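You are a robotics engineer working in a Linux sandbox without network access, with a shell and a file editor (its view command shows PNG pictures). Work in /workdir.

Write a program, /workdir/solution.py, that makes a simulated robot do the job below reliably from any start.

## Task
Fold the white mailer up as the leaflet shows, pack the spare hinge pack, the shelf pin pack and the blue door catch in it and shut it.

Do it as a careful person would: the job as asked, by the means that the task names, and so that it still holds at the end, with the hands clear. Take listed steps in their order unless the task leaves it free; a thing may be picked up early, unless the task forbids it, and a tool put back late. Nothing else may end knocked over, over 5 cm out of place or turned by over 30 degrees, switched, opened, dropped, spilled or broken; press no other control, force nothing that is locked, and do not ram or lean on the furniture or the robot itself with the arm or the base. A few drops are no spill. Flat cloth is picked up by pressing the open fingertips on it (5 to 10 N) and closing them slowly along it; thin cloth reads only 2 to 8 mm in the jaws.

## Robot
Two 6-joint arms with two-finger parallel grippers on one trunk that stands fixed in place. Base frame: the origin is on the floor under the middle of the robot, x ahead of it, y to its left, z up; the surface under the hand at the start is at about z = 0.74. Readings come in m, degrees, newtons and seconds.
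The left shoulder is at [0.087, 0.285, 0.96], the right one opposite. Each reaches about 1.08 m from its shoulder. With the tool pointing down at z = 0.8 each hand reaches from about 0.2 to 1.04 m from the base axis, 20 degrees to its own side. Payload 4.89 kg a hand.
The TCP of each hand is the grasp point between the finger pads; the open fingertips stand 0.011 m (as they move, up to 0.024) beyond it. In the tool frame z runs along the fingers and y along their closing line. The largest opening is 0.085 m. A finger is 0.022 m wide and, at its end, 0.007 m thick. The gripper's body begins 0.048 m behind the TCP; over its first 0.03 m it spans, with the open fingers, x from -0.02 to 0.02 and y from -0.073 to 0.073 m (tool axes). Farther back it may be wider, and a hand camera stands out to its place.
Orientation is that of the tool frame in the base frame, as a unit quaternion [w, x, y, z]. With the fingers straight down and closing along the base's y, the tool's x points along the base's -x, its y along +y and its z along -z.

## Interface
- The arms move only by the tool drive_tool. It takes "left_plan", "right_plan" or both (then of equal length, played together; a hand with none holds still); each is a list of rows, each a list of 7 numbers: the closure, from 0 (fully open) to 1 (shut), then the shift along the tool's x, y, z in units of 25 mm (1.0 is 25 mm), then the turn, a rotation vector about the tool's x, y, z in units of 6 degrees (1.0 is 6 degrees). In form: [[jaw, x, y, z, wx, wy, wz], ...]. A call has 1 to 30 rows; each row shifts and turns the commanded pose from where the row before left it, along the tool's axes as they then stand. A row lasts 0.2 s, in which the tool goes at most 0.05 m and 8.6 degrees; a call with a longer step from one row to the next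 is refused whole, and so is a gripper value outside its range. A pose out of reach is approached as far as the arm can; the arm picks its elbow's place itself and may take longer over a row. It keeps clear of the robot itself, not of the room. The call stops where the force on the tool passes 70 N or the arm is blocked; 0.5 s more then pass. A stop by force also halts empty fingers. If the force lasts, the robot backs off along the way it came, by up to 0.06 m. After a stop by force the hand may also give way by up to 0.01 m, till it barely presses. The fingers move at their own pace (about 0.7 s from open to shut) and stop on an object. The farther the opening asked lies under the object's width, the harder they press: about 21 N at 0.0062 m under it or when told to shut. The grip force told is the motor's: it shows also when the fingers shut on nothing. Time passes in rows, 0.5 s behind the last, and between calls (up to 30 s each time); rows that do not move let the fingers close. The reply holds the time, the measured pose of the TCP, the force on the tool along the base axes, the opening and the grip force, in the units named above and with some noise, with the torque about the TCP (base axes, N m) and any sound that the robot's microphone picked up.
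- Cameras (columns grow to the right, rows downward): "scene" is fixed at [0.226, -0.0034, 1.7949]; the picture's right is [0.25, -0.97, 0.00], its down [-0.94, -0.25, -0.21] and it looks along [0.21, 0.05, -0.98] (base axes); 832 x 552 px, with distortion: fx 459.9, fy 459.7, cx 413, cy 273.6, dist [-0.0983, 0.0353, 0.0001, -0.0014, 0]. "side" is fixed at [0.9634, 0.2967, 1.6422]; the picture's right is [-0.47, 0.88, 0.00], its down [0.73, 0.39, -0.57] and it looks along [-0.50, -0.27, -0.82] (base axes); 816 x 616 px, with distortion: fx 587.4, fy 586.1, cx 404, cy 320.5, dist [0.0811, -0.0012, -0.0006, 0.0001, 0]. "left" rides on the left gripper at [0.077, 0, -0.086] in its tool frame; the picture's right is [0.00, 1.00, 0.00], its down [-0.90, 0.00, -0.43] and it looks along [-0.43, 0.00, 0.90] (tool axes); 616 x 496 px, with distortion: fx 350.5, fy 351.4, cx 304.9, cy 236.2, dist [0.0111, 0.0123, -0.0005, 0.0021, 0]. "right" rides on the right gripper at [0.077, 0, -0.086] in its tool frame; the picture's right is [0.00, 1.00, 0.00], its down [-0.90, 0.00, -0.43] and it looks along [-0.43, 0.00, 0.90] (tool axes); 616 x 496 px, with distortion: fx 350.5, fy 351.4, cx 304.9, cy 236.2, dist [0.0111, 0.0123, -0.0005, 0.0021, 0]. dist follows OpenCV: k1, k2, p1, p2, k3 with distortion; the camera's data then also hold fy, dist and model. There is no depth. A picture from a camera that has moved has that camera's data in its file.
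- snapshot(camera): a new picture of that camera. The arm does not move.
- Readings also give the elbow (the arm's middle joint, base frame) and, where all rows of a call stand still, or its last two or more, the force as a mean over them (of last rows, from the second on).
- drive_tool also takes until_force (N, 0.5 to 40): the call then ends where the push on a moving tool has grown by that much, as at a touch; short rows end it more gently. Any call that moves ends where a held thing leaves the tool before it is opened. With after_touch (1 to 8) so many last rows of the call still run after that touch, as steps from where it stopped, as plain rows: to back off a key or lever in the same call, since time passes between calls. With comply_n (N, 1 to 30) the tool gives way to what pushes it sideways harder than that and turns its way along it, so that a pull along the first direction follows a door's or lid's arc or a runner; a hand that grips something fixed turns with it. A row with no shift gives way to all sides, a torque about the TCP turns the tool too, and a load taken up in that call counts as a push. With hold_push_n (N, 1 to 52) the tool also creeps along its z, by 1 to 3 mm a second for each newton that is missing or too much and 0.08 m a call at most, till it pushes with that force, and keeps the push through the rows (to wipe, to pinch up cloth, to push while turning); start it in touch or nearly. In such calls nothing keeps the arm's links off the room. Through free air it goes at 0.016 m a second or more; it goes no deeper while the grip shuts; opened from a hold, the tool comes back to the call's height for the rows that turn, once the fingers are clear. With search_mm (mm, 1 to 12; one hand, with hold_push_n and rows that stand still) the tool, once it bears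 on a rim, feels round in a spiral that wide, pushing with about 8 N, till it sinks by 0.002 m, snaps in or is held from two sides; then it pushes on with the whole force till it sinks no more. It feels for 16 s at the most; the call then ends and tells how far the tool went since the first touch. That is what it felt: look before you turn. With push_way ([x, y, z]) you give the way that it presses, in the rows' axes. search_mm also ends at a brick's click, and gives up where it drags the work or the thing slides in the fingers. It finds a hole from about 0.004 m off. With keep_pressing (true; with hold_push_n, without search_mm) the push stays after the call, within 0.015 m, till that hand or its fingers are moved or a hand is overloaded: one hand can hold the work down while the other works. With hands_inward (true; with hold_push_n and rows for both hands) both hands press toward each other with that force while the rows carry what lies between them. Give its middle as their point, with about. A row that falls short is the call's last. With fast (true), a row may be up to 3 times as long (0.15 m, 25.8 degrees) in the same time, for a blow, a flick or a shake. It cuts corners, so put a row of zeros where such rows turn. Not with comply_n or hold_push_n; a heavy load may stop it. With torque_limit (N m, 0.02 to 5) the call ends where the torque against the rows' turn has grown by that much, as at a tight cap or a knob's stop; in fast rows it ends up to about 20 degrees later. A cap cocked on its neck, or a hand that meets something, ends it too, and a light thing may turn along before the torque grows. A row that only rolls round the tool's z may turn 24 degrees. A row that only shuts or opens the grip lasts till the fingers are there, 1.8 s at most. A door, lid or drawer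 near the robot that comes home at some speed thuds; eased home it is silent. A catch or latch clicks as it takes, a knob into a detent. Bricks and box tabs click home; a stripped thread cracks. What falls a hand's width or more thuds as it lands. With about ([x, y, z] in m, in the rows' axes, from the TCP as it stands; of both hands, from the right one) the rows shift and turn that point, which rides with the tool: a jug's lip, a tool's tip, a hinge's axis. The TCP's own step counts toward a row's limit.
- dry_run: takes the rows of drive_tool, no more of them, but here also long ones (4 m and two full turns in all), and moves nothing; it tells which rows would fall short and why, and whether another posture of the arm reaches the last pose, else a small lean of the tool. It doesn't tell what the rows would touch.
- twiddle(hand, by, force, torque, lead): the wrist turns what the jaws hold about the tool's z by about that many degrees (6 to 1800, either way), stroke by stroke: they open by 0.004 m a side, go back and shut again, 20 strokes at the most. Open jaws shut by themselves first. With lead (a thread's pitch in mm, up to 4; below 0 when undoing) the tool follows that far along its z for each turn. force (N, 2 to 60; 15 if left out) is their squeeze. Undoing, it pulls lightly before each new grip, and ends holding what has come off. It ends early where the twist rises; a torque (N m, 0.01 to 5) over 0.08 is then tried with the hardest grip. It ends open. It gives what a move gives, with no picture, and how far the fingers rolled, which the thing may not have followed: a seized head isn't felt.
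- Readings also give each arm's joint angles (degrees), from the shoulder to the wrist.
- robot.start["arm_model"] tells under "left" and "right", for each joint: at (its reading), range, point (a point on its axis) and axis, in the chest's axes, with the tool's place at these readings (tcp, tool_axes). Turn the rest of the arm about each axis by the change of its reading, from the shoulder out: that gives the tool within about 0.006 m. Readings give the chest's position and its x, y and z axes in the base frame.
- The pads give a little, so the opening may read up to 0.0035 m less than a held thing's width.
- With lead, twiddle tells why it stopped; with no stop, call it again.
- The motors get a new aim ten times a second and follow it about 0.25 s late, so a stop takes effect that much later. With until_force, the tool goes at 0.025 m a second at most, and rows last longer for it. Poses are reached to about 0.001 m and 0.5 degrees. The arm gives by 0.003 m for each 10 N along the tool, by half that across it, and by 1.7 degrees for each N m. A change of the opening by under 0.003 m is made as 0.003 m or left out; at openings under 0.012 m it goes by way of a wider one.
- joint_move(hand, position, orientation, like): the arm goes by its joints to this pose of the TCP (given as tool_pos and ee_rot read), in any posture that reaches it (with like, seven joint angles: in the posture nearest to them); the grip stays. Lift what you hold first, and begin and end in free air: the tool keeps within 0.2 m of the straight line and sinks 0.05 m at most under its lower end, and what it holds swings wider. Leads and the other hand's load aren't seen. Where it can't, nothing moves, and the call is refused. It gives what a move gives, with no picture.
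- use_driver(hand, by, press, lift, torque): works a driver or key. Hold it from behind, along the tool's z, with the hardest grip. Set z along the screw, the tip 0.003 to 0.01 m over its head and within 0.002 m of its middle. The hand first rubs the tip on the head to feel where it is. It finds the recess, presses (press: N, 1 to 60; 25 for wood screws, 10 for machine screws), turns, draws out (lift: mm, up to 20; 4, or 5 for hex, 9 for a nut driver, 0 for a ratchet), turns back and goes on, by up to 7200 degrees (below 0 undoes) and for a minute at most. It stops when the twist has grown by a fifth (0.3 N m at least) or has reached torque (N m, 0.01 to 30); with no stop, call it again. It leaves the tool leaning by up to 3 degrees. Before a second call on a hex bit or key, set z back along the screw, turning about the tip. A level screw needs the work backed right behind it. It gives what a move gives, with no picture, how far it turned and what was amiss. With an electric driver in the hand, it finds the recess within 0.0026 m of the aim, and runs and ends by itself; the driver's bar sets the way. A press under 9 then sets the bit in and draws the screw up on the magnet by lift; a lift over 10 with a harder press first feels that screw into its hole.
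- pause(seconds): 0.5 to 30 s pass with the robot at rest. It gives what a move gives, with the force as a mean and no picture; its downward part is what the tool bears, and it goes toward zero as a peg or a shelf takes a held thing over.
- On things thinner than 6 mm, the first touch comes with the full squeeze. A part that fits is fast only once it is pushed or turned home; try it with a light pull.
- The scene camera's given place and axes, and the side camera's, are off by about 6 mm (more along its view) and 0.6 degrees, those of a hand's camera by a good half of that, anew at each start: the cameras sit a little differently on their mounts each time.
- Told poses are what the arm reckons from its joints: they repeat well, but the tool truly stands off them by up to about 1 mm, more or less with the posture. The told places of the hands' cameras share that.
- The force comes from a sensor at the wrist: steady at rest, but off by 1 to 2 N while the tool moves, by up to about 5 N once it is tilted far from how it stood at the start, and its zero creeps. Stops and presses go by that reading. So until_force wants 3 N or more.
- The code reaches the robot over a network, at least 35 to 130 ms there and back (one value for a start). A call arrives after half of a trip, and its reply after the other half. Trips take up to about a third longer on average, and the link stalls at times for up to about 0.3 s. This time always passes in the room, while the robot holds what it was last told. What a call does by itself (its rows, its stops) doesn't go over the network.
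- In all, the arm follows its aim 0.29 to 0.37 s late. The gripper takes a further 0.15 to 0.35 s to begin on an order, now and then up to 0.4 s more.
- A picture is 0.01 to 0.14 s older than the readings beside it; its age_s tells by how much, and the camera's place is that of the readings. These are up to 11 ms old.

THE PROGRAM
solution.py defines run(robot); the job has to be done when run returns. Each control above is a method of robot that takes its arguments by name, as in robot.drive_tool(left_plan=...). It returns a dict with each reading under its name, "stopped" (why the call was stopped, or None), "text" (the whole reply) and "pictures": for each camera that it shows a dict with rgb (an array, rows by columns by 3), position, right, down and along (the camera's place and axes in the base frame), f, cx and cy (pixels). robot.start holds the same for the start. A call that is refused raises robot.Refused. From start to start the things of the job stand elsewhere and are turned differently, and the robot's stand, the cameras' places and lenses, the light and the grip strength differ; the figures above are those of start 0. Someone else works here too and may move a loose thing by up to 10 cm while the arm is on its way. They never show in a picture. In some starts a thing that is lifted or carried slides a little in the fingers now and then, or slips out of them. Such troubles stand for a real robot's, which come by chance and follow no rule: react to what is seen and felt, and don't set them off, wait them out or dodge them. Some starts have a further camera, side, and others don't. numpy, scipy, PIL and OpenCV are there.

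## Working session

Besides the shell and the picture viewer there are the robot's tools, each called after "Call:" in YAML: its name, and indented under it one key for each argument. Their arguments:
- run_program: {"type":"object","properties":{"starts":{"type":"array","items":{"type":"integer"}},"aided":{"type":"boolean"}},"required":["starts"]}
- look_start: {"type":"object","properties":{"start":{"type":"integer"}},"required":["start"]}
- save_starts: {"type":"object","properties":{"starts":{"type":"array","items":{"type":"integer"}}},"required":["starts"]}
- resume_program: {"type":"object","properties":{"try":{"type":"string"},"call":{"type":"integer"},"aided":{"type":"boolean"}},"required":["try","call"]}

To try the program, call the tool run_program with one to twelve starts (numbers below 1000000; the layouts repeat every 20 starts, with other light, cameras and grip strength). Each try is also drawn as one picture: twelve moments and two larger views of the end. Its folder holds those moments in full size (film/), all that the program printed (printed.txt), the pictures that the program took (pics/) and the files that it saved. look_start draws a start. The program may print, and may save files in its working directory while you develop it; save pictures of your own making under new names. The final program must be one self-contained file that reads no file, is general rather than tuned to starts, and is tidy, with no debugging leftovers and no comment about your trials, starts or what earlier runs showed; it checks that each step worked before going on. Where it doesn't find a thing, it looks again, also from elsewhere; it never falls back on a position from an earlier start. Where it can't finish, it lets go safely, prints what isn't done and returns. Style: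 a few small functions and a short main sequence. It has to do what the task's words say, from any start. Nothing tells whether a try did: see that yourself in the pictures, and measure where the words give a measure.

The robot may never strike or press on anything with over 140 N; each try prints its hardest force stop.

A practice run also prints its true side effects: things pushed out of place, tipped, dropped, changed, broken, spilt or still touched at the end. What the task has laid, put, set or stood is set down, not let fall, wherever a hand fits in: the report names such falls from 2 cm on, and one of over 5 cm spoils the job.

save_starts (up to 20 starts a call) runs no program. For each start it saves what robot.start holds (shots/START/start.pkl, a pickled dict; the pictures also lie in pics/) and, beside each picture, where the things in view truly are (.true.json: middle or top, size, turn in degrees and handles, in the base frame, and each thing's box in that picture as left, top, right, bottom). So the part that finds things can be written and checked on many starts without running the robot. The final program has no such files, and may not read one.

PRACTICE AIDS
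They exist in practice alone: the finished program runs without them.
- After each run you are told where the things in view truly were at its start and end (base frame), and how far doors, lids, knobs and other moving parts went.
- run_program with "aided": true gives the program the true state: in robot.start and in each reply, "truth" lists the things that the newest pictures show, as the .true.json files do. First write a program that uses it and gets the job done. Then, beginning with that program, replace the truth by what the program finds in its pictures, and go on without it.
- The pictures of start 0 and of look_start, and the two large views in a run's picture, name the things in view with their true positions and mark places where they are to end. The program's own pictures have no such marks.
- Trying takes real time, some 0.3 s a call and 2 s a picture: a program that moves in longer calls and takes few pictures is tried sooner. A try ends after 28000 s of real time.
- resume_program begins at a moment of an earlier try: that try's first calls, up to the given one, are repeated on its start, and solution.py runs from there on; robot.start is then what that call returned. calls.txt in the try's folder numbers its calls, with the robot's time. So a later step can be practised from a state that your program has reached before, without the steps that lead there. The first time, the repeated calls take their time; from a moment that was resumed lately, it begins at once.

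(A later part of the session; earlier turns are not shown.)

```bash
cd /workdir && wc -l src/* && cat src/a_geo.py src/b_eyes.py
```

```text
  143 src/a_geo.py
  281 src/b_eyes.py
  175 src/c_arms.py
  114 src/d_job.py
  263 src/e_fold.py
  236 src/f_pack.py
   65 src/g_main.py
 1277 total
"""Fold the white mailer, pack the three spare parts in it and shut it.

Lengths are in mm, angles in degrees. The mailer's frame lies on the table under the middle
of its base, with X to the right, Y toward the lid and Z up.
"""
import re
from collections import namedtuple
from contextlib import suppress
from itertools import permutations

import cv2
import numpy as np
from scipy.optimize import least_squares
from scipy.spatial.transform import Rotation

TABLE = 740.0
HANDS = ('left', 'right')
SHOULDERS = {'left': (87, 285), 'right': (87, -285)}
UP = np.array([0.0, 0.0, 1.0])


class Hitch(Exception):
    """A step went wrong; it may be tried again after a new look."""


class Unfinished(Exception):
    """The job cannot be carried on."""


# ---------------------------------------------------------------- geometry

def rot(axis, degrees):
    return Rotation.from_rotvec(np.radians(degrees) * np.asarray(axis, float)).as_matrix()


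def way(degrees):
    return np.array([np.cos(np.radians(degrees)), np.sin(np.radians(degrees))])


def wrap(degrees, period=360):
    return (degrees + period / 2) % period - period / 2


class Frame:
    """A place and a heading on the table."""

    def __init__(self, x, y, yaw):
        self.x, self.y, self.yaw = x, y, yaw
        self.origin, self.axes = np.array([x, y, TABLE]), rot(UP, yaw)

    def to_base(self, points):
        return np.asarray(points, float) @ self.axes.T + self.origin

    def to_local(self, points):
        return (np.asarray(points, float) - self.origin) @ self.axes

    def distance(self, other, radius=150):
        """About how far points within the radius move from this frame to the other."""
        return np.linalg.norm(self.origin - other.origin) + radius * abs(np.radians(wrap(self.yaw - other.yaw)))


# ---------------------------------------------------------------- the mailer and the parts

Panel = namedtuple('Panel', 'parent pivot axis outline')
Part = namedtuple('Part', 'size grip turn offset spot')

PARTS = {
    'spare hinge pack': Part((105, 50, 20), 50, 0, 18, (-34, 2)),
    'shelf pin pack': Part((70, 42, 18), 42, 0, 22, (38, 19)),
    'blue door catch': Part((50, 22, 17), 50, 90, 0, (34, -31)),
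}
SIDE = {-1: 'left', 1: 'right'}


def cut_blank():
    """The panels of the flat blank, each hinged on its parent."""
    def rectangle(x0, x1, y0, y1):
        return [(x0, y0), (x1, y0), (x1, y1), (x0, y1)]

    ear = np.array([(0, 2.5), (63, 2.5), (63, 45), (38, 59), (0, 61.7)])
    wing = np.array([(0, 3), (12, 6), (25, 14.5), (40, 31.5), (54.5, 57), (54.5, 105), (0, 123)])
    tuck = [(93, 259.1), (93, 296), (86, 310), (72, 316)]
    panels = {
        'base': (None, (0, 0), (1, 0), rectangle(-108.3, 108.3, -66.5, 66.5)),
        'front wall': ('base', (0, -66.5), (-1, 0), rectangle(-105, 105, -129.4, -66.5)),
        'back wall': ('base', (0, 66.5), (1, 0), rectangle(-105, 105, 66.5, 129.4)),
        'lid': ('back wall', (0, 129.4), (1, 0), rectangle(-98, 98, 129.4, 259.1)),
        'tuck flap': ('lid', (0, 259.1), (1, 0), tuck + [(-x, y) for x, y in tuck[::-1]]),
    }
    for s, side in SIDE.items():
        for name, parent, x, outline in (
                ('front ear', 'front wall', 105, (ear + (105, 66.5)) * (1, -1)),
                ('back ear', 'back wall', 105, ear + (105, 66.5)),
                ('lid wing', 'lid', 97, wing + (97, 129.4)),
                ('outer wall', 'base', 108.3, rectangle(108.3, 171.3, -68, 68)),
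                ('wall top', side + ' outer wall', 171.3, rectangle(171.3, 178, -64, 64)),
                ('inner wall', side + ' wall top', 178, [(178, -64), (240, -61), (240, 61), (178, 64)])):
            panels[f'{side} {name}'] = (parent, (s * x, 0), (0, -s), np.multiply(outline, (s, 1)))
    return {name: Panel(parent, np.array([*pivot, 0.0]), (*axis, 0),
                        cv2.convexHull(np.float32(outline))[:, 0].astype(float))
            for name, (parent, pivot, axis, outline) in panels.items()}


PANELS = cut_blank()


def rim(outline, spacing=6):
    """Points along a counter-clockwise outline, and the directions in which it runs there."""
    points, directions = [], []
    for a, b in zip(outline, np.roll(outline, -1, 0)):
        length = np.linalg.norm(b - a)
        count = int(length / spacing)
        points += [a + (b - a) * (k + 1) / (count + 1) for k in range(count)]
        directions += [(b - a) / length] * count
    return np.array(points), np.array(directions)


RIMS = {name: rim(panel.outline) for name, panel in PANELS.items()}


def fold(angles):
    """Turn and shift of each panel's middle plane at these hinge angles."""
    placed = {None: (np.eye(3), 1.5 * UP)}
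    for name, panel in PANELS.items():
        turn, shift = placed[panel.parent]
        hinge = rot(panel.axis, angles.get(name, 0))
        placed[name] = (turn @ hinge, shift + turn @ (panel.pivot - hinge @ panel.pivot))
    del placed[None]
    return placed


def ray_hits(placed, eye, points):
    """Where rays from the eye first meet the card: 1 at the points themselves, inf for a miss."""
    nearest = np.full(len(points), np.inf)
    for name, (turn, shift) in placed.items():
        start, rays = (eye - shift) @ turn, (points - eye) @ turn
        along = (1.5 * np.sign(start[2]) - start[2]) / (rays[:, 2] + 1e-9)
        spots = start[:2] + along[:, None] * rays[:, :2]
        outline = PANELS[name].outline
        inward = (np.roll(outline, -1, 0) - outline) @ [[0, 1], [-1, 0]]
        inside = (spots @ inward.T >= (outline * inward).sum(1)).all(1) & (along > 0)
        nearest = np.where(inside, np.minimum(nearest, along), nearest)
    return nearest


# ---------------------------------------------------------------- vision

def sample(image, pixels):
    """The image's values at these pixels; NaN outside it."""
    flat = np.float32(pixels).reshape(-1, 2)
    rows = np.resize(flat, (len(flat) // 1024 + 1, 1024, 2))
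    values = cv2.remap(image, rows, None, cv2.INTER_LINEAR, borderValue=(np.nan,) * 4)
    return values.reshape(-1, *image.shape[2:])[:len(flat)].reshape(*pixels.shape[:-1], *image.shape[2:])


class View:
    """One undistorted picture. What the open fingers or the frame's border hide is NaN."""

    def __init__(self, camera, picture, mount):
        self.camera, self.mount = camera, mount
        self.eye = 1000 * np.array(picture['position'])
        self.axes = np.array([picture['right'], picture['down'], picture['along']])
        self.focal = np.array([picture['f'], picture.get('fy', picture['f'])])
        self.centre = np.array([picture['cx'], picture['cy']])
        rgb = np.float32(picture['rgb'])
        lens = np.vstack([np.c_[np.diag(self.focal), self.centre], UP])
        pixels = cv2.initUndistortRectifyMap(lens, np.array(picture.get('dist', np.zeros(5))), None, lens,
                                             rgb.shape[1::-1], cv2.CV_32FC2)[0]
        self.rgb = sample(rgb, pixels)
        if camera in HANDS:
            v, u = (np.indices(rgb.shape[:2]).T - self.centre[::-1]).T / self.focal[0]
            self.rgb[(v > 0.6) | ((abs(u) > 0.28) & (v > 0.1 + 0.6 * np.maximum(0, abs(u) - 0.5)))] = np.nan
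        white = cv2.GaussianBlur(self.rgb[..., 2] - 0.45 * self.rgb[..., 0], (0, 0), 0.8)
        self.white = white / (0.5 * np.nanpercentile(self.rgb.min(2), 97))

    def project(self, points, mount=None):
        """Pixels of points in the base frame; the mount is the camera's shift and turn off its told place."""
        mount = self.mount if mount is None else mount
        seen = (points - self.eye) @ (rot(mount[3:], 1) @ self.axes).T + mount[:3]
        return seen[..., :2] / np.maximum(seen[..., 2:], 1) * self.focal + self.centre


Edges = namedtuple('Edges', 'points outward free')


def edges_seen(view, frame, placed, names=PANELS):
    """Visible points on the panels' rims, their outward directions and whether no card lies behind."""
    eye, points, outward = frame.to_local(view.eye), [], []
    for name in names:
        turn, shift = placed[name]
        facing = np.sign((eye - shift) @ turn[:, 2])
        points.append(RIMS[name][0] @ turn[:, :2].T + shift + 1.5 * facing * turn[:, 2])
        outward.append(facing * RIMS[name][1] @ turn[:, :2].T)
    points = np.vstack(points)
    outward = np.cross(np.vstack(outward), eye - points)
    outward /= np.linalg.norm(outward, axis=1, keepdims=True)
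    inner, outer = ray_hits(placed, eye, np.vstack([points - 0.7 * outward, points + 4.5 * outward])).reshape(2, -1)
    visible = (inner > 0.985) & (inner < 1.05) & (outer > 1.02)
    return Edges(points[visible], outward[visible], np.isinf(outer[visible]))


def scan_edges(view, frame, edges, steps):
    """The edges' pixels and normals, and the whiteness at these steps outward across them."""
    pixels = view.project(frame.to_base(edges.points))
    normals = view.project(frame.to_base(edges.points + edges.outward)) - pixels
    normals /= np.linalg.norm(normals, axis=1, keepdims=True) + 1e-9
    return pixels, normals, sample(view.white, pixels[:, None] + steps[:, None] * normals[:, None])


def match_edges(view, frame, angles, reach):
    """Low points on the mailer's silhouette, with the pixels and normals of the edges found near them."""
    edges, steps = edges_seen(view, frame, fold(angles)), np.arange(-reach - 2.5, reach + 2.6, 0.5)
    pixels, normals, profile = scan_edges(view, frame, edges, steps)
    usable = edges.free & (edges.points[:, 2] < 75) & np.isfinite(profile[:, len(steps) // 2])
    drop = np.nan_to_num(profile[:, :-6] - profile[:, 6:], nan=-1)
    rows, best = np.arange(len(drop)), drop[:, 2:-2].argmax(1) + 2
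    before, peak, after = (drop[rows, best + k] for k in (-2, 0, 2))
    found = usable & (peak > 0.15) & (peak >= np.maximum(before, after)) & (np.minimum(before, after) > -1)
    offset = steps[best + 3] + 0.5 * (before - after) / np.minimum(before + after - 2 * peak, -1e-6)
    return edges.points[found], (pixels + offset[:, None] * normals)[found], normals[found], usable.sum()


def evidence(views, frame, angles, names=PANELS, slack=2):
    """Counts the panels' edge points that show within the slack, less those that should and do not."""
    placed, total = fold(angles), 0
    for view in views:
        edges = edges_seen(view, frame, placed, names)
        profile = scan_edges(view, frame, edges, np.linspace(-slack - 1.5, slack + 1.5, 9))[2]
        contrast = np.where(edges.free, profile[:, :3].max(1) - profile[:, 4:].min(1), 2 * np.ptp(profile, axis=1))
        total += np.nansum(np.clip(contrast / 0.3, 0, 1) * (profile[:, :3].max(1) > 0.25) - 0.5)
    return total


def fit_hinges(views, frame, angles, hinges):
    """Turn these hinges in turn, from the base outward, to where their panels show best."""
    angles = dict(angles)
    for hinge in (name for name in PANELS if name in hinges):
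        carried, guess = [hinge], angles[hinge]
        for name, panel in PANELS.items():
            carried += [name] * (panel.parent in carried)
        for trials, slack in ((np.arange(-60, 130, 4), 4), (np.arange(-4, 4.1), 1)):
            trials = trials + (angles[hinge] if slack == 1 else guess % 4)
            angles[hinge] = max(trials, key=lambda angle: evidence(
                views, frame, {**angles, hinge: angle}, carried, slack) - 0.03 * abs(angle - guess))
    return angles


def search_mailer(views, frame, angles, span, turn_span, step):
    """The best of a grid of frames: white just inside the silhouette and not just outside."""
    shifts = np.stack(np.meshgrid(*[np.arange(-span, span + 1, step)] * 2, 0), -1).reshape(-1, 1, 3)
    yaws = frame.yaw + np.arange(-turn_span, turn_span + 0.1, step / 2.5)
    score = np.zeros((len(yaws), len(shifts)))
    for view in views:
        edges = edges_seen(view, frame, fold(angles))
        points, outward = edges.points[edges.free][::3], edges.outward[edges.free][::3]
        white = np.clip(cv2.GaussianBlur(view.white, (0, 0), 1.3), 0.1, 0.7)
        for k, yaw in enumerate(yaws):
            inner, outer = (sample(white, view.project(Frame(frame.x, frame.y, yaw).to_base(points + d * outward) + shifts))
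                            for d in (-0.8 * step, 0.8 * step))
            score[k] += np.nansum(inner - outer, 1)
    k, n = np.unravel_index(score.argmax(), score.shape)
    return Frame(frame.x + shifts[n, 0, 0], frame.y + shifts[n, 0, 1], yaws[k])


def fit_mailer(views, frame, angles, calibrate=False):
    """Refine the frame on the silhouette; gives it and the share of the silhouette that agrees.

    With calibrate, the cameras' mounts are refined along with it.
    """
    cameras = sorted({view.camera for view in views}) if calibrate else []
    spread = [np.repeat((2.5, 0.25) if camera in HANDS else (6, 0.6), 3) for camera in cameras]
    spread = np.concatenate([(50, 50, 20), np.full(3 * len(views), 0.6 if calibrate else 1.0), *spread])
    first = np.r_[frame.x, frame.y, frame.yaw, np.zeros(len(spread) - 3)]

    def mount_of(view, values):
        if not calibrate:
            return view.mount
        return values[3 + 3 * len(views):].reshape(-1, 6)[cameras.index(view.camera)]

    def misses(values):
        frame, sway = Frame(*values[:3]), values[3:].reshape(-1, 3)
        return np.concatenate([
            ((view.project(frame.to_base(points) + sway[k], mount_of(view, values)) - pixels) * normals).sum(1)
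            for k, (view, (points, pixels, normals, _)) in enumerate(zip(views, matches))])

    values = first
    for reach in (20, 10, 5, 3):
        matches = [match_edges(view, Frame(*values[:3]), angles, reach) for view in views]
        for _ in range(3):
            weights = 1 / np.hypot(1, misses(values) / (0.2 * reach + 0.3))
            values = least_squares(lambda v: np.r_[weights * misses(v) / 1.5, (v - first) / spread], values,
                                   x_scale=spread, max_nfev=3).x
        for view in views:
            view.mount[:] = mount_of(view, values)
    agreeing = (abs(misses(values)) < 1.5).sum() / max(60, sum(match[3] for match in matches))
    return Frame(*values[:3]), agreeing


def colour_mask(view, name):
    red, green, blue = np.nan_to_num(cv2.GaussianBlur(view.rgb, (0, 0), 0.7)).transpose(2, 0, 1) + 4
    if name == 'spare hinge pack':
        return (green > 1.15 * red) & (green > 1.08 * blue)
    if name == 'shelf pin pack':
        return (red > 1.6 * green) & (red * blue > 1.3 * green * green)
    return (blue > 1.5 * red) & (blue > 1.33 * green)


Sighting = namedtuple('Sighting', 'frame weight')


def sight_part(view, name):
    """Blobs of the part's colour, each with the frame in which a rounded block of its size covers it best."""
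    size = np.array(PARTS[name].size)
    corners = (np.indices((2, 2, 2)).reshape(3, -1).T - 0.5) * (size - 6) + size[2] / 2 * UP
    directions = way(np.arange(0, 360, 7.5))
    mask = cv2.morphologyEx(np.uint8(colour_mask(view, name)), cv2.MORPH_CLOSE, np.ones((5, 5)))
    for contour in cv2.findContours(mask, cv2.RETR_EXTERNAL, cv2.CHAIN_APPROX_SIMPLE)[0]:
        hull = cv2.convexHull(contour)
        ray = np.append((hull[:, 0].mean(0) - view.centre) / view.focal, 1) @ view.axes
        depth = (TABLE + size[2] / 2 - view.eye[2]) / min(ray[2], -0.1)
        scale = depth / view.focal[0]
        if not 0.3 < cv2.contourArea(hull) * scale ** 2 / (size[0] * size[1]) < 3.5:
            continue
        extent = (hull[:, 0] @ directions).max(0)

        def misses(values):
            model = (view.project(Frame(*values[:3]).to_base(corners)) @ directions).max(0)
            return np.append(scale * (model - extent) + values[3], 2.5 * (values[3] - 3 + 0.8 * scale))

        fits = [least_squares(misses, [*(view.eye + depth * ray)[:2], yaw, 2], max_nfev=15) for yaw in (0, 60, 120)]
        best = min(fits, key=lambda fit: fit.cost)
        misfit = np.sqrt(np.mean(best.fun ** 2))
        if misfit < 0.12 * size[1] + 0.5:
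            yield Sighting(Frame(*best.x[:3]), 1 / (misfit ** 2 + (0.7 * scale) ** 2))


def find_part(views, name, bench):
    """The place on the bench on which most of the views agree, or None."""
    sightings = [s for view in views for s in sight_part(view, name) if bench.holds(s.frame.x, s.frame.y, -15)]

    def support(sighting):
        near = [s for s in sightings if sighting.frame.distance(s.frame, 0) < 20]
        return len(near) + sighting.weight

    return max(sightings, key=support).frame if sightings else None


def lies_in_mailer(views, name, frame):
    """Whether a good share of the part shows over the mailer's base."""
    spots = frame.to_base(np.mgrid[-98:99:4, -62:63:4, 18:19].reshape(3, -1).T)
    shown = max(np.nansum(sample(np.float32(colour_mask(view, name)), view.project(spots))) for view in views)
    return 16 * shown > 0.25 * np.prod(PARTS[name].size[:2])


class Bench:
    """The work top around the flat blank: its front and right edges, and where it is bare."""
    CELL = 4

    def __init__(self, views, mailer):
        middle = mailer.to_base((0, 90, 0))
        self.xs, self.ys = (c + np.arange(-span, span, self.CELL) for c, span in zip(middle, (440, 760)))
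        self.grid = np.stack(np.meshgrid(self.xs, self.ys, TABLE, indexing='ij'), -1)[:, :, 0]
        maps = [np.log(sample(cv2.GaussianBlur(view.rgb, (0, 0), 1), view.project(self.grid)) + 8) for view in views]
        blank = self.footprint([mailer], 12)
        maps = np.where(blank[..., None], np.nan, maps)
        near = (abs(self.xs - middle[0]) < 150)[:, None] & (abs(self.ys - middle[1]) < 330)
        wood = np.array([self.like(colours, near) for colours in maps])
        cluttered = cv2.morphologyEx(np.uint8(~wood.any(0) & ~blank), cv2.MORPH_OPEN, np.ones((4, 4))) > 0
        beside = abs(self.ys - middle[1]) < 400
        self.front = self.edge(maps[:, :, beside], wood[:, :, beside], self.xs, middle[0] - 110)
        depth = (self.xs > self.front + 20) & (self.xs < self.front + 450)
        self.right = self.edge(maps[:, depth].swapaxes(1, 2), wood[:, depth].swapaxes(1, 2), self.ys, middle[1] - 300)
        blocked = cluttered[:, abs(self.ys - middle[1]) < 260].mean(1) > 0.35
        self.back = self.xs[(blocked & (self.xs > middle[0] + 120)) | (self.xs == self.xs[-1])][0]
        self.front = max(self.front, self.back - 525)
        bare = np.any([self.plain(colours, like, blank) for colours, like in zip(maps, wood)], 0)
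        self.clutter = cv2.morphologyEx(np.uint8(~bare), cv2.MORPH_OPEN, np.ones((5, 5))) > 0

    @staticmethod
    def like(colours, reference):
        """Cells of about the colour that prevails among the reference cells."""
        known = colours[reference & np.isfinite(colours[..., 0])]
        if len(known) < 300:
            return np.zeros(reference.shape, bool)
        change = colours - np.median(known, 0)
        shade = change.mean(2)
        return (abs(change - shade[..., None]).max(2) < 0.085) & (shade > -0.5) & (shade < 0.3)

    @staticmethod
    def plain(colours, wood, blank):
        """Wide patches of even wood; thin marks do not count against it, the edges of wooden things do."""
        shade = cv2.medianBlur(np.nan_to_num(colours.mean(2)), 5)
        even = cv2.morphologyEx(shade, cv2.MORPH_GRADIENT, np.ones((3, 3))) < 0.14
        even = (even & (cv2.medianBlur(np.uint8(wood), 5) > 0)) | (cv2.dilate(np.uint8(blank), np.ones((7, 7))) > 0)
        return cv2.morphologyEx(np.uint8(even), cv2.MORPH_OPEN, np.ones((13, 13)))

    @staticmethod
    def edge(maps, wood, places, limit):
        """The place below the limit where the wood most clearly begins along a row of the maps."""
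        change = np.where(wood[:, 4:, :, None], maps[:, 4:] - maps[:, :-4], np.nan)
        shade = change.mean(3, keepdims=True)
        steps = np.clip(np.concatenate([shade, 3 * (change - shade)], 3), -0.12, 0.12)
        strength = np.convolve(np.linalg.norm(np.nansum(steps, 2), axis=2).sum(0), (1, 2, 3, 2, 1), 'same')
        return places[2:-2][np.argmax(strength * (places[2:-2] < limit))]

    def holds(self, x, y, margin=0):
        return (x > self.front + margin) & (x < self.back + 150) & (y > self.right + margin) & (y < self.ys[-1])

    def footprint(self, frames, margin, outlines=None):
        """The cells within the margin of the flat blank, or of these outlines, in any of the frames."""
        cover = np.zeros(self.grid.shape[:2], np.uint8)
        for frame in frames:
            for outline in outlines or [panel.outline for panel in PANELS.values()]:
                corners = (frame.to_base(np.c_[outline, np.zeros(len(outline))]) - self.grid[0, 0]) / self.CELL
                cv2.fillConvexPoly(cover, np.int32(corners[:, 1::-1].round()), 1)
        return self.clearance(cover > 0) <= margin

    def under_part(self, name, place, margin):
        corners = np.multiply(((-1, -1), (1, -1), (1, 1), (-1, 1)), PARTS[name].size[:2]) / 2
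        return self.footprint([place], margin, [corners])

    def clearance(self, cells):
        """Each cell's distance from the nearest of these."""
        return cv2.distanceTransform(np.uint8(~cells), cv2.DIST_L2, 5) * self.CELL
```

```bash
cd /workdir && cat src/c_arms.py src/d_job.py
```

```text
# ---------------------------------------------------------------- arms

Pose = namedtuple('Pose', 'place axes gap')
OPEN = 85


def tool(camera, lean=0, toward=0):
    """Axes of a hand that points down, with its camera to one bearing and its body leaning toward another."""
    x = np.append(way(camera), 0)
    return rot((*way(toward + 90), 0), lean) @ np.column_stack([x, np.cross(x, UP), -UP])


def rolled(degrees, lean):
    """Axes of a hand that closes along X, leans to the front and is then rolled toward +X."""
    return rot((0, 1, 0), degrees) @ tool(-90, lean, -90)


def finger_length(gap):
    """How far the fingertips stand beyond the TCP; they swing on links as they open."""
    return np.sqrt(57.15 ** 2 - (gap / 2 - 5) ** 2) - 32.95


def at(tip, axes, gap=0, edge=(0, 0)):
    """The pose that puts the middle between the fingertips, or a point beside it in tool x and y, here."""
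    return Pose(np.asarray(tip, float) - axes @ (*edge, finger_length(gap)), axes, gap)


def resting(spot, axes, height):
    """Shut fingers with their lowest corner this high over the spot."""
    return at(np.add(spot, (height + 11 * abs(axes[2, 0]) + 6.5 * abs(axes[2, 1])) * UP), axes)


def turn_between(start, end):
    return Rotation.from_matrix(start.axes.T @ end.axes).as_rotvec(degrees=True)


def subdivide(start, goals, step):
    """Rows of poses for the hands through their goals, none longer than the step or than 8 degrees."""
    rows = []
    for goal in goals:
        legs = {hand: (start[hand], end.place - start[hand].place, turn_between(start[hand], end), end.gap)
                for hand, end in goal.items()}
        size = max(max(np.linalg.norm(shift) / step, np.linalg.norm(turn) / 8) for _, shift, turn, _ in legs.values())
        for t in np.linspace(0, 1, max(1, int(size + 0.999)) + 1)[1:]:
            rows.append({hand: Pose(pose.place + t * shift, pose.axes @ rot(turn, t), pose.gap + t * (gap - pose.gap))
                         for hand, (pose, shift, turn, gap) in legs.items()})
        start = goal
    return rows


def encode(start, poses):
    return [[float(np.clip(1 - b.gap / OPEN, 0, 1)), *((b.place - a.place) @ a.axes / 25).tolist(),
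             *(turn_between(a, b) / 6).tolist()] for a, b in zip([start] + poses, poses)]


class Arms:
    """Drives the hands through poses in the base frame and keeps track of what they were last told."""

    def __init__(self, robot):
        self.robot, self.reply, self.pressing = robot, robot.start, set()
        self.aim = {hand: self.pose(hand) for hand in HANDS}

    def pose(self, hand):
        w, x, y, z = self.reply[hand + '_ee_rot']
        return Pose(1000 * np.array(self.reply[hand + '_tool_pos']), Rotation.from_quat([x, y, z, w]).as_matrix(),
                    1000 * self.reply[hand + '_gripper_width'])

    def force(self, hand):
        return np.array(self.reply[hand + '_contact_force'])

    def take_measured(self, hand):
        self.aim[hand] = self.pose(hand)._replace(gap=self.aim[hand].gap)

    def move(self, paths, step=45, carrying=False, **options):
        """Play the hands' paths together. True if a touch that was asked for ended the move."""
        goals = [{hand: path[min(k, len(path) - 1)] for hand, path in paths.items()}
                 for k in range(max(map(len, paths.values())))]
        while goals:
            rows = subdivide(self.aim, goals, step)
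            plans = {hand + '_plan': encode(self.aim[hand], [row[hand] for row in rows[:30]]) for hand in paths}
            self.reply = self.robot.drive_tool(**plans, **options)
            stopped = self.reply['stopped'] or ''
            row = re.search(r'row (\d+)', stopped)
            played = int(row.group(1)) if row else min(30, len(rows))
            self.aim.update(rows[played - 1])
            for hand in paths:
                lag = np.linalg.norm(self.pose(hand).place - self.aim[hand].place)
                if stopped or lag > 4 + 0.6 * np.linalg.norm(self.force(hand)):
                    self.take_measured(hand)
            if 'was asked' in stopped:
                return True
            if stopped and (carrying or 'left the tool' not in stopped):
                raise Hitch(stopped)
            goals = rows[played - bool(stopped):]
        return False

    def press(self, hand, force):
        """Bear down with this force until the hand is lifted."""
        self.pressing.add(hand)
        self.move({hand: [self.aim[hand]] * 2}, hold_push_n=force, keep_pressing=True,
                  push_way=(-UP @ self.aim[hand].axes).tolist())
        self.take_measured(hand)
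        if self.force(hand)[2] < 0.5 * force:
            raise Hitch(f'the {hand} hand finds nothing to press on')

    def lift(self, hand):
        """End a press."""
        self.pressing.discard(hand)
        raised = self.aim[hand]._replace(place=self.aim[hand].place + 34 * UP)
        self.move({hand: [raised] * 2})
        self.take_measured(hand)

    def wait(self, seconds):
        self.reply = self.robot.pause(seconds=seconds)

    def reaches(self, paths):
        plans = {hand + '_plan': encode(self.aim[hand], poses) for hand, poses in paths.items()}
        return 'short' not in self.robot.dry_run(**plans)['text']

    def let_go(self):
        """End any press, release pinched card, and put a held part down where it is."""
        for hand in sorted(self.pressing):
            self.lift(hand)
        for hand in HANDS:
            pose = self.pose(hand)
            if pose.gap > 1.5 and self.reply[hand + '_grasp_force'] > 5:
                if pose.gap > 30:
                    low = np.append(pose.place[:2], TABLE + 12)
                    self.move({hand: [self.aim[hand]._replace(place=low)]}, 10, until_force=5)
                self.move({hand: [self.aim[hand]._replace(gap=min(OPEN, pose.gap + 14))] * 3})


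class Hand:
    """One hand at work in a frame on the table. Poses are written for the right hand; the left mirrors them."""

    def __init__(self, arms, frame, side):
        self.arms, self.frame, self.side, self.name = arms, frame, side, SIDE[side]
        self.axes, self.flip = frame.axes * (side, 1, 1), np.array([1, side, 1])

    def to_base(self, poses):
        return [Pose(self.frame.origin + self.axes @ place, self.axes @ axes * self.flip, gap)
                for place, axes, gap in poses]

    def to_local(self, pose):
        return Pose((pose.place - self.frame.origin) @ self.axes, self.axes.T @ pose.axes * self.flip, pose.gap)

    def aim(self):
        return self.to_local(self.arms.aim[self.name])

    def tip(self, edge=(0, 0)):
        pose = self.to_local(self.arms.pose(self.name))
        return pose.place + pose.axes @ (*edge, finger_length(pose.gap))

    def gap(self):
        return self.arms.pose(self.name).gap

    def force(self):
        return self.arms.force(self.name) @ self.axes

    def move(self, poses, step=45, **options):
        return self.arms.move({self.name: self.to_base(poses)}, step, **options)


def way_out(pose):
    """Back along the fingers to above the walls, away from the raised lid, then out beside the mailer."""
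    above = pose.place - pose.axes[:, 2] * max(0, 140 - pose.place[2]) / max(0.5, -pose.axes[2, 2])
    if pose.place[0] < 150 and pose.place[1] < 60:
        above[1] = min(above[1], -40)
    return [pose._replace(place=above), pose._replace(place=np.r_[max(above[0], 200), above[1:]])]


def way_in(pose):
    return way_out(pose)[::-1] + [pose]


# ---------------------------------------------------------------- looking and holding

FRONT = tool(-90)
LOOK = at((190, 20, 270), tool(0, 12, 0), OPEN)
OVERVIEWS = [at((180, 80, 310), FRONT, OPEN), at((330, 0, 310), tool(-120), OPEN), at((300, 150, 310), FRONT, OPEN)]
IN_BASE = tool(-55, 18, -55)
Fit = namedtuple('Fit', 'evidence agreeing frame angles')


class Job:
    """The robot, and what it has seen of the bench, the mailer and its hinges."""

    def __init__(self, robot):
        self.robot, self.arms = robot, Arms(robot)
        self.mounts = {camera: np.zeros(6) for camera in ('scene', *HANDS)}
        self.frame, self.line, self.bench, self.views = Frame(530, 0, -90), 0, None, []
        self.angles, self.places, self.tries = dict.fromkeys(PANELS, 0.0), {}, 0

    def hand(self, side):
        return Hand(self.arms, self.frame, side)

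    def look(self, *cameras):
        return [View(camera, self.robot.snapshot(camera=camera)['pictures'][camera], self.mounts[camera])
                for camera in cameras or self.mounts]

    def stand_back(self, pose=LOOK):
        """Take both hands out of the mailer, to where their cameras see it."""
        for name in sorted(self.arms.pressing):
            self.arms.lift(name)
        hands = [Hand(self.arms, Frame(self.frame.x, self.frame.y, -90), side) for side in SIDE]
        self.arms.move({hand.name: hand.to_base(way_out(hand.aim()) + [pose] * 3) for hand in hands})
        for name in HANDS:
            self.arms.take_measured(name)

    def find_blank(self):
        """Find the flat blank and the bench around it, and calibrate the cameras on its outline."""
        views = [View(camera, self.robot.start['pictures'][camera], mount) for camera, mount in self.mounts.items()]
        for overview in OVERVIEWS:
            self.frame = search_mailer(views[:1], Frame(530, 0, -90), {}, 330, 180, 16)
            for pose in (overview, LOOK):
                self.stand_back(pose)
                views += self.look()
            self.frame = search_mailer(views[-3:], self.frame, {}, 24, 10, 6)
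            self.frame, agreeing = fit_mailer(views, self.frame, {}, calibrate=True)
            if agreeing > 0.6:
                self.views, self.bench = views, Bench(views, self.frame)
                self.note_parts()
                return
            views = views[-3:]
            for mount in self.mounts.values():
                mount[:] = 0
        raise Unfinished('the flat mailer cannot be found')

    def note_parts(self):
        for name in PARTS:
            self.places[name] = find_part(self.views, name, self.bench) or self.places.get(name)

    def fit(self, frame, angles, hinges, smooth):
        """The best frame and hinge angles near these.

        A rolled side wall holds the walls beside it. It shows few edges, so it is given credit if all went smoothly.
        """
        rolled_up = [side for side in HANDS if angles[side + ' wall top']]
        held = {f'{side} {panel}' for side in rolled_up for panel in ('inner wall', 'front ear', 'back ear')}
        held |= {'left wall top', 'right wall top', *['front wall', 'back wall'] * bool(rolled_up)}
        frame = fit_mailer(self.views, frame, angles)[0]
        angles = fit_hinges(self.views, frame, angles, set(hinges) - held)
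        frame, agreeing = fit_mailer(self.views, frame, angles)
        return Fit(evidence(self.views, frame, angles) + 60 * smooth * len(rolled_up), agreeing, frame, angles)

    def survey(self, expected=(), smooth=False):
        """Measure where the mailer is and how it is folded: as it was, as it is expected, or in between."""
        guesses = [self.angles] + ([{**self.angles, **expected}] if expected else [])
        hinges = ['back wall', 'front wall', 'lid', 'tuck flap', *expected]
        for pose in (LOOK, *OVERVIEWS, LOOK):
            self.stand_back(pose)
            self.views = self.look()
            fits = [self.fit(self.frame, angles, hinges, smooth) for angles in guesses]
            if max(fits, key=lambda fit: fit.evidence).agreeing < 0.62:
                fits += [self.fit(search_mailer(self.views, self.frame, angles, 144, 40, 9), angles, hinges, smooth)
                         for angles in guesses]
            best = max(fits, key=lambda fit: fit.evidence)
            if best.agreeing > 0.42:
                self.frame, self.angles = best.frame, best.angles
                self.note_parts()
                return
        raise Unfinished('the mailer cannot be made out')

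    def confirm(self, *cameras):
        """Make sure that the mailer still is where it was seen."""
        frame, agreeing = fit_mailer(self.look(*cameras), self.frame, self.angles)
        if agreeing < 0.3 or frame.distance(self.frame, 100) > 6:
            raise Hitch('the mailer has moved')

    def hold(self, side, spot, axes, force, height=3):
        """Pin the mailer down at this spot with one hand's shut fingers."""
        hand, spot = self.hand(side), (*spot, height)
        hand.move(way_in(resting(spot, axes, 16)))
        self.confirm(SIDE[-side])
        hand.move([resting(spot, axes, 6), resting(spot, axes, -4)], 11)
        self.arms.press(hand.name, force)

    def attempt(self, action, *details, expected=()):
        """Try an action, then take the hands out and see what came of it."""
        smooth = True
        try:
            action(self, *details)
        except Hitch as hitch:
            print('hitch:', hitch)
            self.arms.let_go()
            smooth = False
        self.survey(expected, smooth)
```

```bash
cd /workdir && cat src/e_fold.py
```

```text
# ---------------------------------------------------------------- folding

class Crease:
    """A level hinge, and the shut fingers working on its panel with their narrow side."""

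    def __init__(self, pivot, bearing, length, camera_outside=True):
        self.pivot, self.outward, self.length = np.array([*pivot, 0.0]), np.append(way(bearing), 0), length
        self.axes, self.edge = (tool(bearing), (-11, 0)) if camera_outside else (tool(bearing + 180), (11, 0))

    def at(self, radius, height):
        return at(self.pivot + radius * self.outward + height * UP, self.axes, 0, self.edge)

    def behind(self, angle):
        """The fingers against the panel's outer face when it stands at this angle."""
        if angle > 90:
            return self.at(*((0, 1.5) + (self.length - 13) * way(angle) + 1.5 * way(angle - 90)))
        radius, height = self.length * way(angle) + 1.5 * way(angle - 90)
        return self.at(radius, max(0.5, height - np.interp(angle, (50, 90), (21, 11.5))))


def pry(job, hand, crease, panel, force, depth):
    """Push on the cut edge of a flat panel and carry it up by friction, so that it stays ajar."""
    length, radius = crease.length, crease.length - depth
    if job.angles[panel] > 18:
        hand.move(way_in(crease.at(length + 9, 90)))
        return
    hand.move(way_in(crease.at(length + 9, 10)))
    rest = hand.force()
    hand.move([crease.at(length + 7, 4)] + [crease.at(r, -0.8) for r in (length + 6, length - 4, radius, radius)], 30)
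    for _ in range(3):
        missing = force + 3 * job.tries - (hand.force() - rest) @ crease.outward
        if missing < 2:
            break
        radius -= min(6, missing / 2)
        hand.move([crease.at(radius, -0.8)] * 2)
    reached = (hand.tip(crease.edge) - crease.pivot) @ crease.outward
    arc = [(reached - length, np.interp(angle, (0, 40), (-0.8, 1.5)))
           + (length - np.interp(angle, (30, 90), (reached - radius, 3.5))) * way(angle)
           for angle in (6, 14, 22, 30, 38, 46, 54, 63)]
    hand.move([crease.at(*point) for point in arc], 40)


def sweep(hand, crease, end):
    """Get under a panel that stands ajar and carry it over to this angle."""
    length = crease.length
    hand.move([crease.at(*((length + 9) * way(63))), crease.at(length + 9, 45), crease.at(length + 6, 2)])
    hand.move([crease.behind(a) for a in (10, 22, 35, 48, 62, 76, 90, 105, 120, (120 + end) / 2, end)], 25)


def pinch(hand, poses):
    hand.move(poses + poses[-1:])
    if not 1.8 < hand.gap() < 8:
        raise Hitch('there is no card between the fingers')


def swing(hinge, toward, axes_at, angles, radius):
    """Poses that push a flap round an upright hinge; toward is the sign of Y on the side it folds to."""
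    poses = []
    for angle in angles:
        along, normal = (np.append(way(toward * a), 0) for a in (angle, angle - 90))
        axes = axes_at(angle)
        poses.append(at(hinge + radius * along + 1.5 * normal, axes, 0, -11 * np.clip(4 * normal @ axes[:, :2], -1, 1)))
    return poses


def overfold(hand, poses, back):
    """Bend a flap far past square, since card springs back, and ease off along the same poses."""
    hand.move(poses, 30)
    hand.arms.wait(2)
    hand.move([poses[-k] for k in back], 30)


def crease_tuck(job, side):
    hand, crease = job.hand(side), Crease((0, 259.1), 90, 57, camera_outside=False)
    job.hold(-side, (10, 150), tool(0, 38, -35), 45)
    pry(job, hand, crease, 'tuck flap', 28, 11)
    sweep(hand, crease, 122)
    job.arms.wait(2)
    hand.move([crease.behind(95), crease.at(35, 60), crease.at(35, 85)], 40)


def carry_lid(hand):
    """Lift the lid by the tuck flap, so that the back wall stays half raised."""
    def around(angle, gap=0, rise=0):
        lean = np.interp(angle, (20, 98), (0, 30))
        y, z = (66.5, 1.5 + rise) + 194 * way(angle) + 18.5 * way(90 + lean)
        return at((-30, y, z), tool(0, lean, -90))._replace(gap=gap)

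    hand.move(way_in(at((-30, 274, 20), tool(0), OPEN)))
    pinch(hand, [at((-30, y, 20), tool(0), gap) for y, gap in ((266, 55), (262, 30), (259.1, 10), (259.1, 0))])
    hand.move([around(angle) for angle in (6, 12, 20, 28, 36, 44, 52, 60, 72, 84, 92, 100)])
    hand.arms.wait(2)
    hand.move([around(86), around(72), around(56), around(56, 60), around(56, OPEN), around(56, OPEN, 60)])


def raise_back_wall(job, side):
    def behind(radius, height, lean=10):
        return at((0, 66.5 + radius, height), tool(0, lean, 90), 0, (0, 6.5))

    hand, angle = job.hand(side), job.angles['back wall']
    job.hold(-side, (205, 10), tool(0, 30, 0), 40)
    if angle < 10:
        carry_lid(hand)
        angle = 45
    else:
        hand.move([at((200, 250, 270), tool(0))])
    radius, height = 200 * way(np.clip(angle - 15, 2, 30))
    hand.move([behind(radius + 12, 235, -15), behind(radius + 12, height + 32, 15), behind(radius, height, 22)])
    arc = [behind(*(178 * way(a)), 22) for a in (6, 16, 26, 36, 46, 56, 66, 76) if a > min(angle - 15, 30)]
    hand.move(arc + [behind(22, 100, 20), behind(0, 55, 15), behind(-25, 51), behind(-40, 44)], 35)
    hand.move([behind(-45, 36), behind(-48, 28), behind(-50, 20), behind(-50, 16)], 10)
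    job.arms.wait(4)
    hand.move([behind(-42, 43), behind(-25, 55), behind(0, 58, 15), behind(20, 58, 15), behind(70, 100)], 30)


def raise_front_wall(job, side):
    hand, crease = job.hand(side), Crease((70, -66.4), -90, 63)
    job.hold(-side, (-20, 15), rolled(35, 8), 45)
    pry(job, hand, Crease((30, -66.4), -90, 63), 'front wall', 27, 16)
    sweep(hand, crease, 135)
    hand.move([crease.at(-43, height) for height in (36, 28, 20, 11)], 10)
    job.arms.wait(4)
    hand.move([crease.behind(angle) for angle in (135, 110, 95, 80)] + [crease.at(30, 100)], 30)


def fold_ears(job, side):
    def from_behind(angle):
        return tool(np.interp(angle, (40, 165), (0, -30)), np.interp(angle, (60, 165), (41, 30)),
                    np.interp(angle, (50, 165), (0, -70)))

    def from_front(angle):
        return tool(-90, np.interp(angle, (20, 75, 110, 150), (0, 8, 8, 0)), -90)

    hand, angles = job.hand(side), (-55, -35, -15, 10, 35, 55, 75, 95, 115, 130, 145, 160, 170)
    job.hold(-side, (35, 4), IN_BASE, 25)
    hand.move([at((260, 60, 130), tool(-30, 20, 0)), at((225, 135, 80), from_behind(0)),
               at((190, 130, 40), from_behind(0))])
    overfold(hand, swing((105, 71, 30), -1, from_behind, angles, 45), (3, 5, 6))
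    poses = swing((105, -71, 30), 1, from_front, angles, 45)
    hand.move([at((150, 0, 70), from_behind(95)), at((160, -70, 110), tool(-70, 10, 0)),
               at((135, -125, 100), FRONT), poses[0]])
    overfold(hand, poses[1:], (3, 5, 6))
    hand.move([at((135, -35, 100), tool(-90, 5, -90))])


def square_walls(hand):
    """Push the front and back walls upright again, so that the side wall can roll over their ears."""
    front = ((-90, 100), (-90, 45), (-76, 45), (-65, 45), (-65, 45), (-70, 45), (-85, 45), (-85, 100))
    back = ((215, 40), (215, 120), (142, 120), (142, 90), (142, 72), (142, 61), (142, 61), (142, 70), (142, 82),
            (142, 100), (215, 100))
    poses = [at((80, y, z), tool(-90, 10, 0), 0, (-11, 0)) for y, z in front]
    hand.move(way_in(poses[0]) + poses[1:])
    hand.move([at((200, -40, 130), tool(-60))] + [at((x, y, 150), tool(0, 12, 0), 0, (0, 6.5)) for x, y in back])


def raise_side_wall(job, hand):
    """Crease the inner wall, then lift the outer wall by it, so that both stay half raised."""
    def over(x, z, roll=0, gap=0):
        return at((x, -4, z), rolled(roll, 15), gap)

    def around(angle, gap=0):
        roll = np.interp(angle, (0, 50), (0, -15))
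        return over(*((108.3, 1.5) + 69.7 * way(angle) + 20.5 * way(90 - roll)), roll, gap)

    crease = Crease((178, -6), 0, 62)
    pry(job, hand, crease, f'{hand.name} inner wall', 21, 10)
    sweep(hand, crease, 143)
    hand.arms.wait(3)
    hand.move([crease.behind(110), crease.at(20, 85), over(182, 90, 0, 60), over(182, 22, 0, 60)])
    pinch(hand, [over(180, 22, 0, 35), over(178, 22, 0, 10), over(178, 22)])
    hand.move([around(angle) for angle in (10, 20, 30, 40, 50, 60, 70, 79, 87, 87, 87, 87)])
    hand.move([around(72), around(58), around(44), around(44, 25), around(44, 50)], 30)


def roll_side_wall(hand):
    """Straddle the side wall, squeeze the inner wall over the ears and press its tabs into the slots."""
    def straddle(x, z, roll, gap, y=30, lean=22):
        return at((x, y, z), rolled(roll, lean), gap, (0, -gap / 2))

    def squeeze(z, gap, lean=45, roll=0):
        return straddle(min(110, 105 + gap / 2), z, roll, gap, 30, lean)

    def astride(x, z, gap, roll=0):
        return at((x, 30, z), rolled(roll, 45), gap)

    hand.move([straddle(181, 70, 0, 60, 5, 15), straddle(182, 50, 20, OPEN, 18, 17), straddle(168, 33, 46, OPEN)], 30)
    hand.move([straddle(*((108.3, 1.5) + radius * way(angle)), roll, OPEN) for angle, radius, roll in
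               ((38, 62, 47), (50, 60, 47), (63, 59, 47), (76, 58, 46), (88.3, 57.5, 45))], 15)
    hand.move([squeeze(59, 70, 22, 45), squeeze(59, 55, 22, 45), squeeze(59, 55, 22, 45), squeeze(60, 52, 32, 20),
               squeeze(59, 48, 42, 5), squeeze(46, 46)], 10)
    hand.move([squeeze(z, gap) for z, gap in ((38, 40), (33, 34), (32, 22), (32, 10), (32, 2), (32, 2))], 6)
    hand.move([astride(106, 22, 2)] * 2 + [astride(110, 17, 15, -3)] * 4 + [astride(106, 17, 2)] * 2, 5)
    heard = hand.arms.reply['text']
    for height in (9, 4, 0):
        hand.move([astride(105, height, 2)] * 2, 4)
        heard += hand.arms.reply['text']
        if 'click' in heard:
            break
    hand.move([astride(105, height, 20), astride(105, 22, 24), astride(105, 34, 28)])
    hand.move([straddle(120, 60, 0, 30, 15, 35), straddle(120, 90, 0, 30, -10, 25), at((150, -50, 120), FRONT, 30)], 30)
    if 'click' not in heard:
        raise Hitch('the tabs did not click')


def lock_side(job, side):
    hand = job.hand(side)
    job.hold(-side, (28, 4), IN_BASE, 40)
    if job.angles[f'{SIDE[-side]} wall top'] < 60:
        square_walls(hand)
    if job.angles[f'{SIDE[side]} outer wall'] < 20:
        raise_side_wall(job, hand)
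    else:
        hand.move(way_in(at((190, 5, 110), rolled(0, 15), 60)))
    roll_side_wall(hand)


def fold_wing(job, side):
    def axes_at(angle):
        return tool(np.interp(angle, (30, 150), (0, -40)), np.interp(angle, (20, 110), (35, 45)),
                    np.interp(angle, (20, 130), (0, -62)))

    hand, angles = job.hand(side), (-45, -25, -10, 5, 20, 35, 55, 75, 95, 115, 130, 145, 160, 172, 182)
    poses = swing((97, 66.5, 112), -1, axes_at, angles, 40)
    job.hold(-side, (14, 0), IN_BASE, 25)
    hand.move([at((220, 0, 130), axes_at(0)), at((215, 120, 128), axes_at(0)), poses[0]])
    overfold(hand, poses[1:], (3, 5, 7, 8))
    hand.move([at((170, 0, 130), axes_at(60))])


def shut_lid(job, side):
    """Curl the tuck flap between lid and finger, steer it behind the front wall and press the lid home."""
    hinge = np.array([66.5, 64.5])

    def curling(opening, curl, depth=34, slack=0):
        lean, normal = np.interp(opening, (9, 25, 90), (5, 15, -22)), way(90 - opening)
        corner = hinge + 129.7 * way(180 - opening)
        point = corner + depth * way(180 - opening + curl) + 1.5 * way(90 - opening + curl)
        gap = min(OPEN, ((corner - point) @ normal + 2.5) / (way(lean) @ normal) + slack)
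        return at((-25, *point), tool(0, lean, -90), gap, (0, gap / 2))

    def pressing(opening, lean=-8):
        tip = hinge + 58 * way(180 - opening) + 2.5 * way(90 - opening)
        return at((-25, *tip), tool(0, lean, -90), 80, (0, -40))

    hand, holder, ajar = job.hand(side), job.hand(-side), min(90, 90 - job.angles['lid'])
    if ajar > 25:
        job.hold(-side, (112.5, -35), tool(0, 18, 0), 35, height=61)
        poses = [curling(ajar, *each) for each in
                 ((34, 52, 34), (50, 46, 30), (62, 44, 26), (75, 42, 19), (90, 40, 14), (103, 38, 10), (115, 36))]
        hand.move([at((200, 0, 280), tool(0)), poses[0]._replace(place=poses[0].place + 40 * UP)])
        hand.move(poses, 15)
        hand.move([curling(opening, 115) for opening in (83, 76, 68, 60, 52, 44, 37, 31, 25, 20) if opening < ajar], 20)
        hand.move([curling(16, 110, 28), curling(12, 104, 21), curling(9, 99, 15), curling(9, 99, 15)], 10)
        hand.move([pressing(8, 0), pressing(7)])
        job.arms.lift(holder.name)
        holder.move(way_out(holder.aim()))
    else:
        hand.move(way_in(pressing(ajar + 15)))
    hand.move([pressing(opening) for opening in (3, 0, -4)], 10)
    job.arms.wait(4)
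    hand.move([pressing(8)])
```

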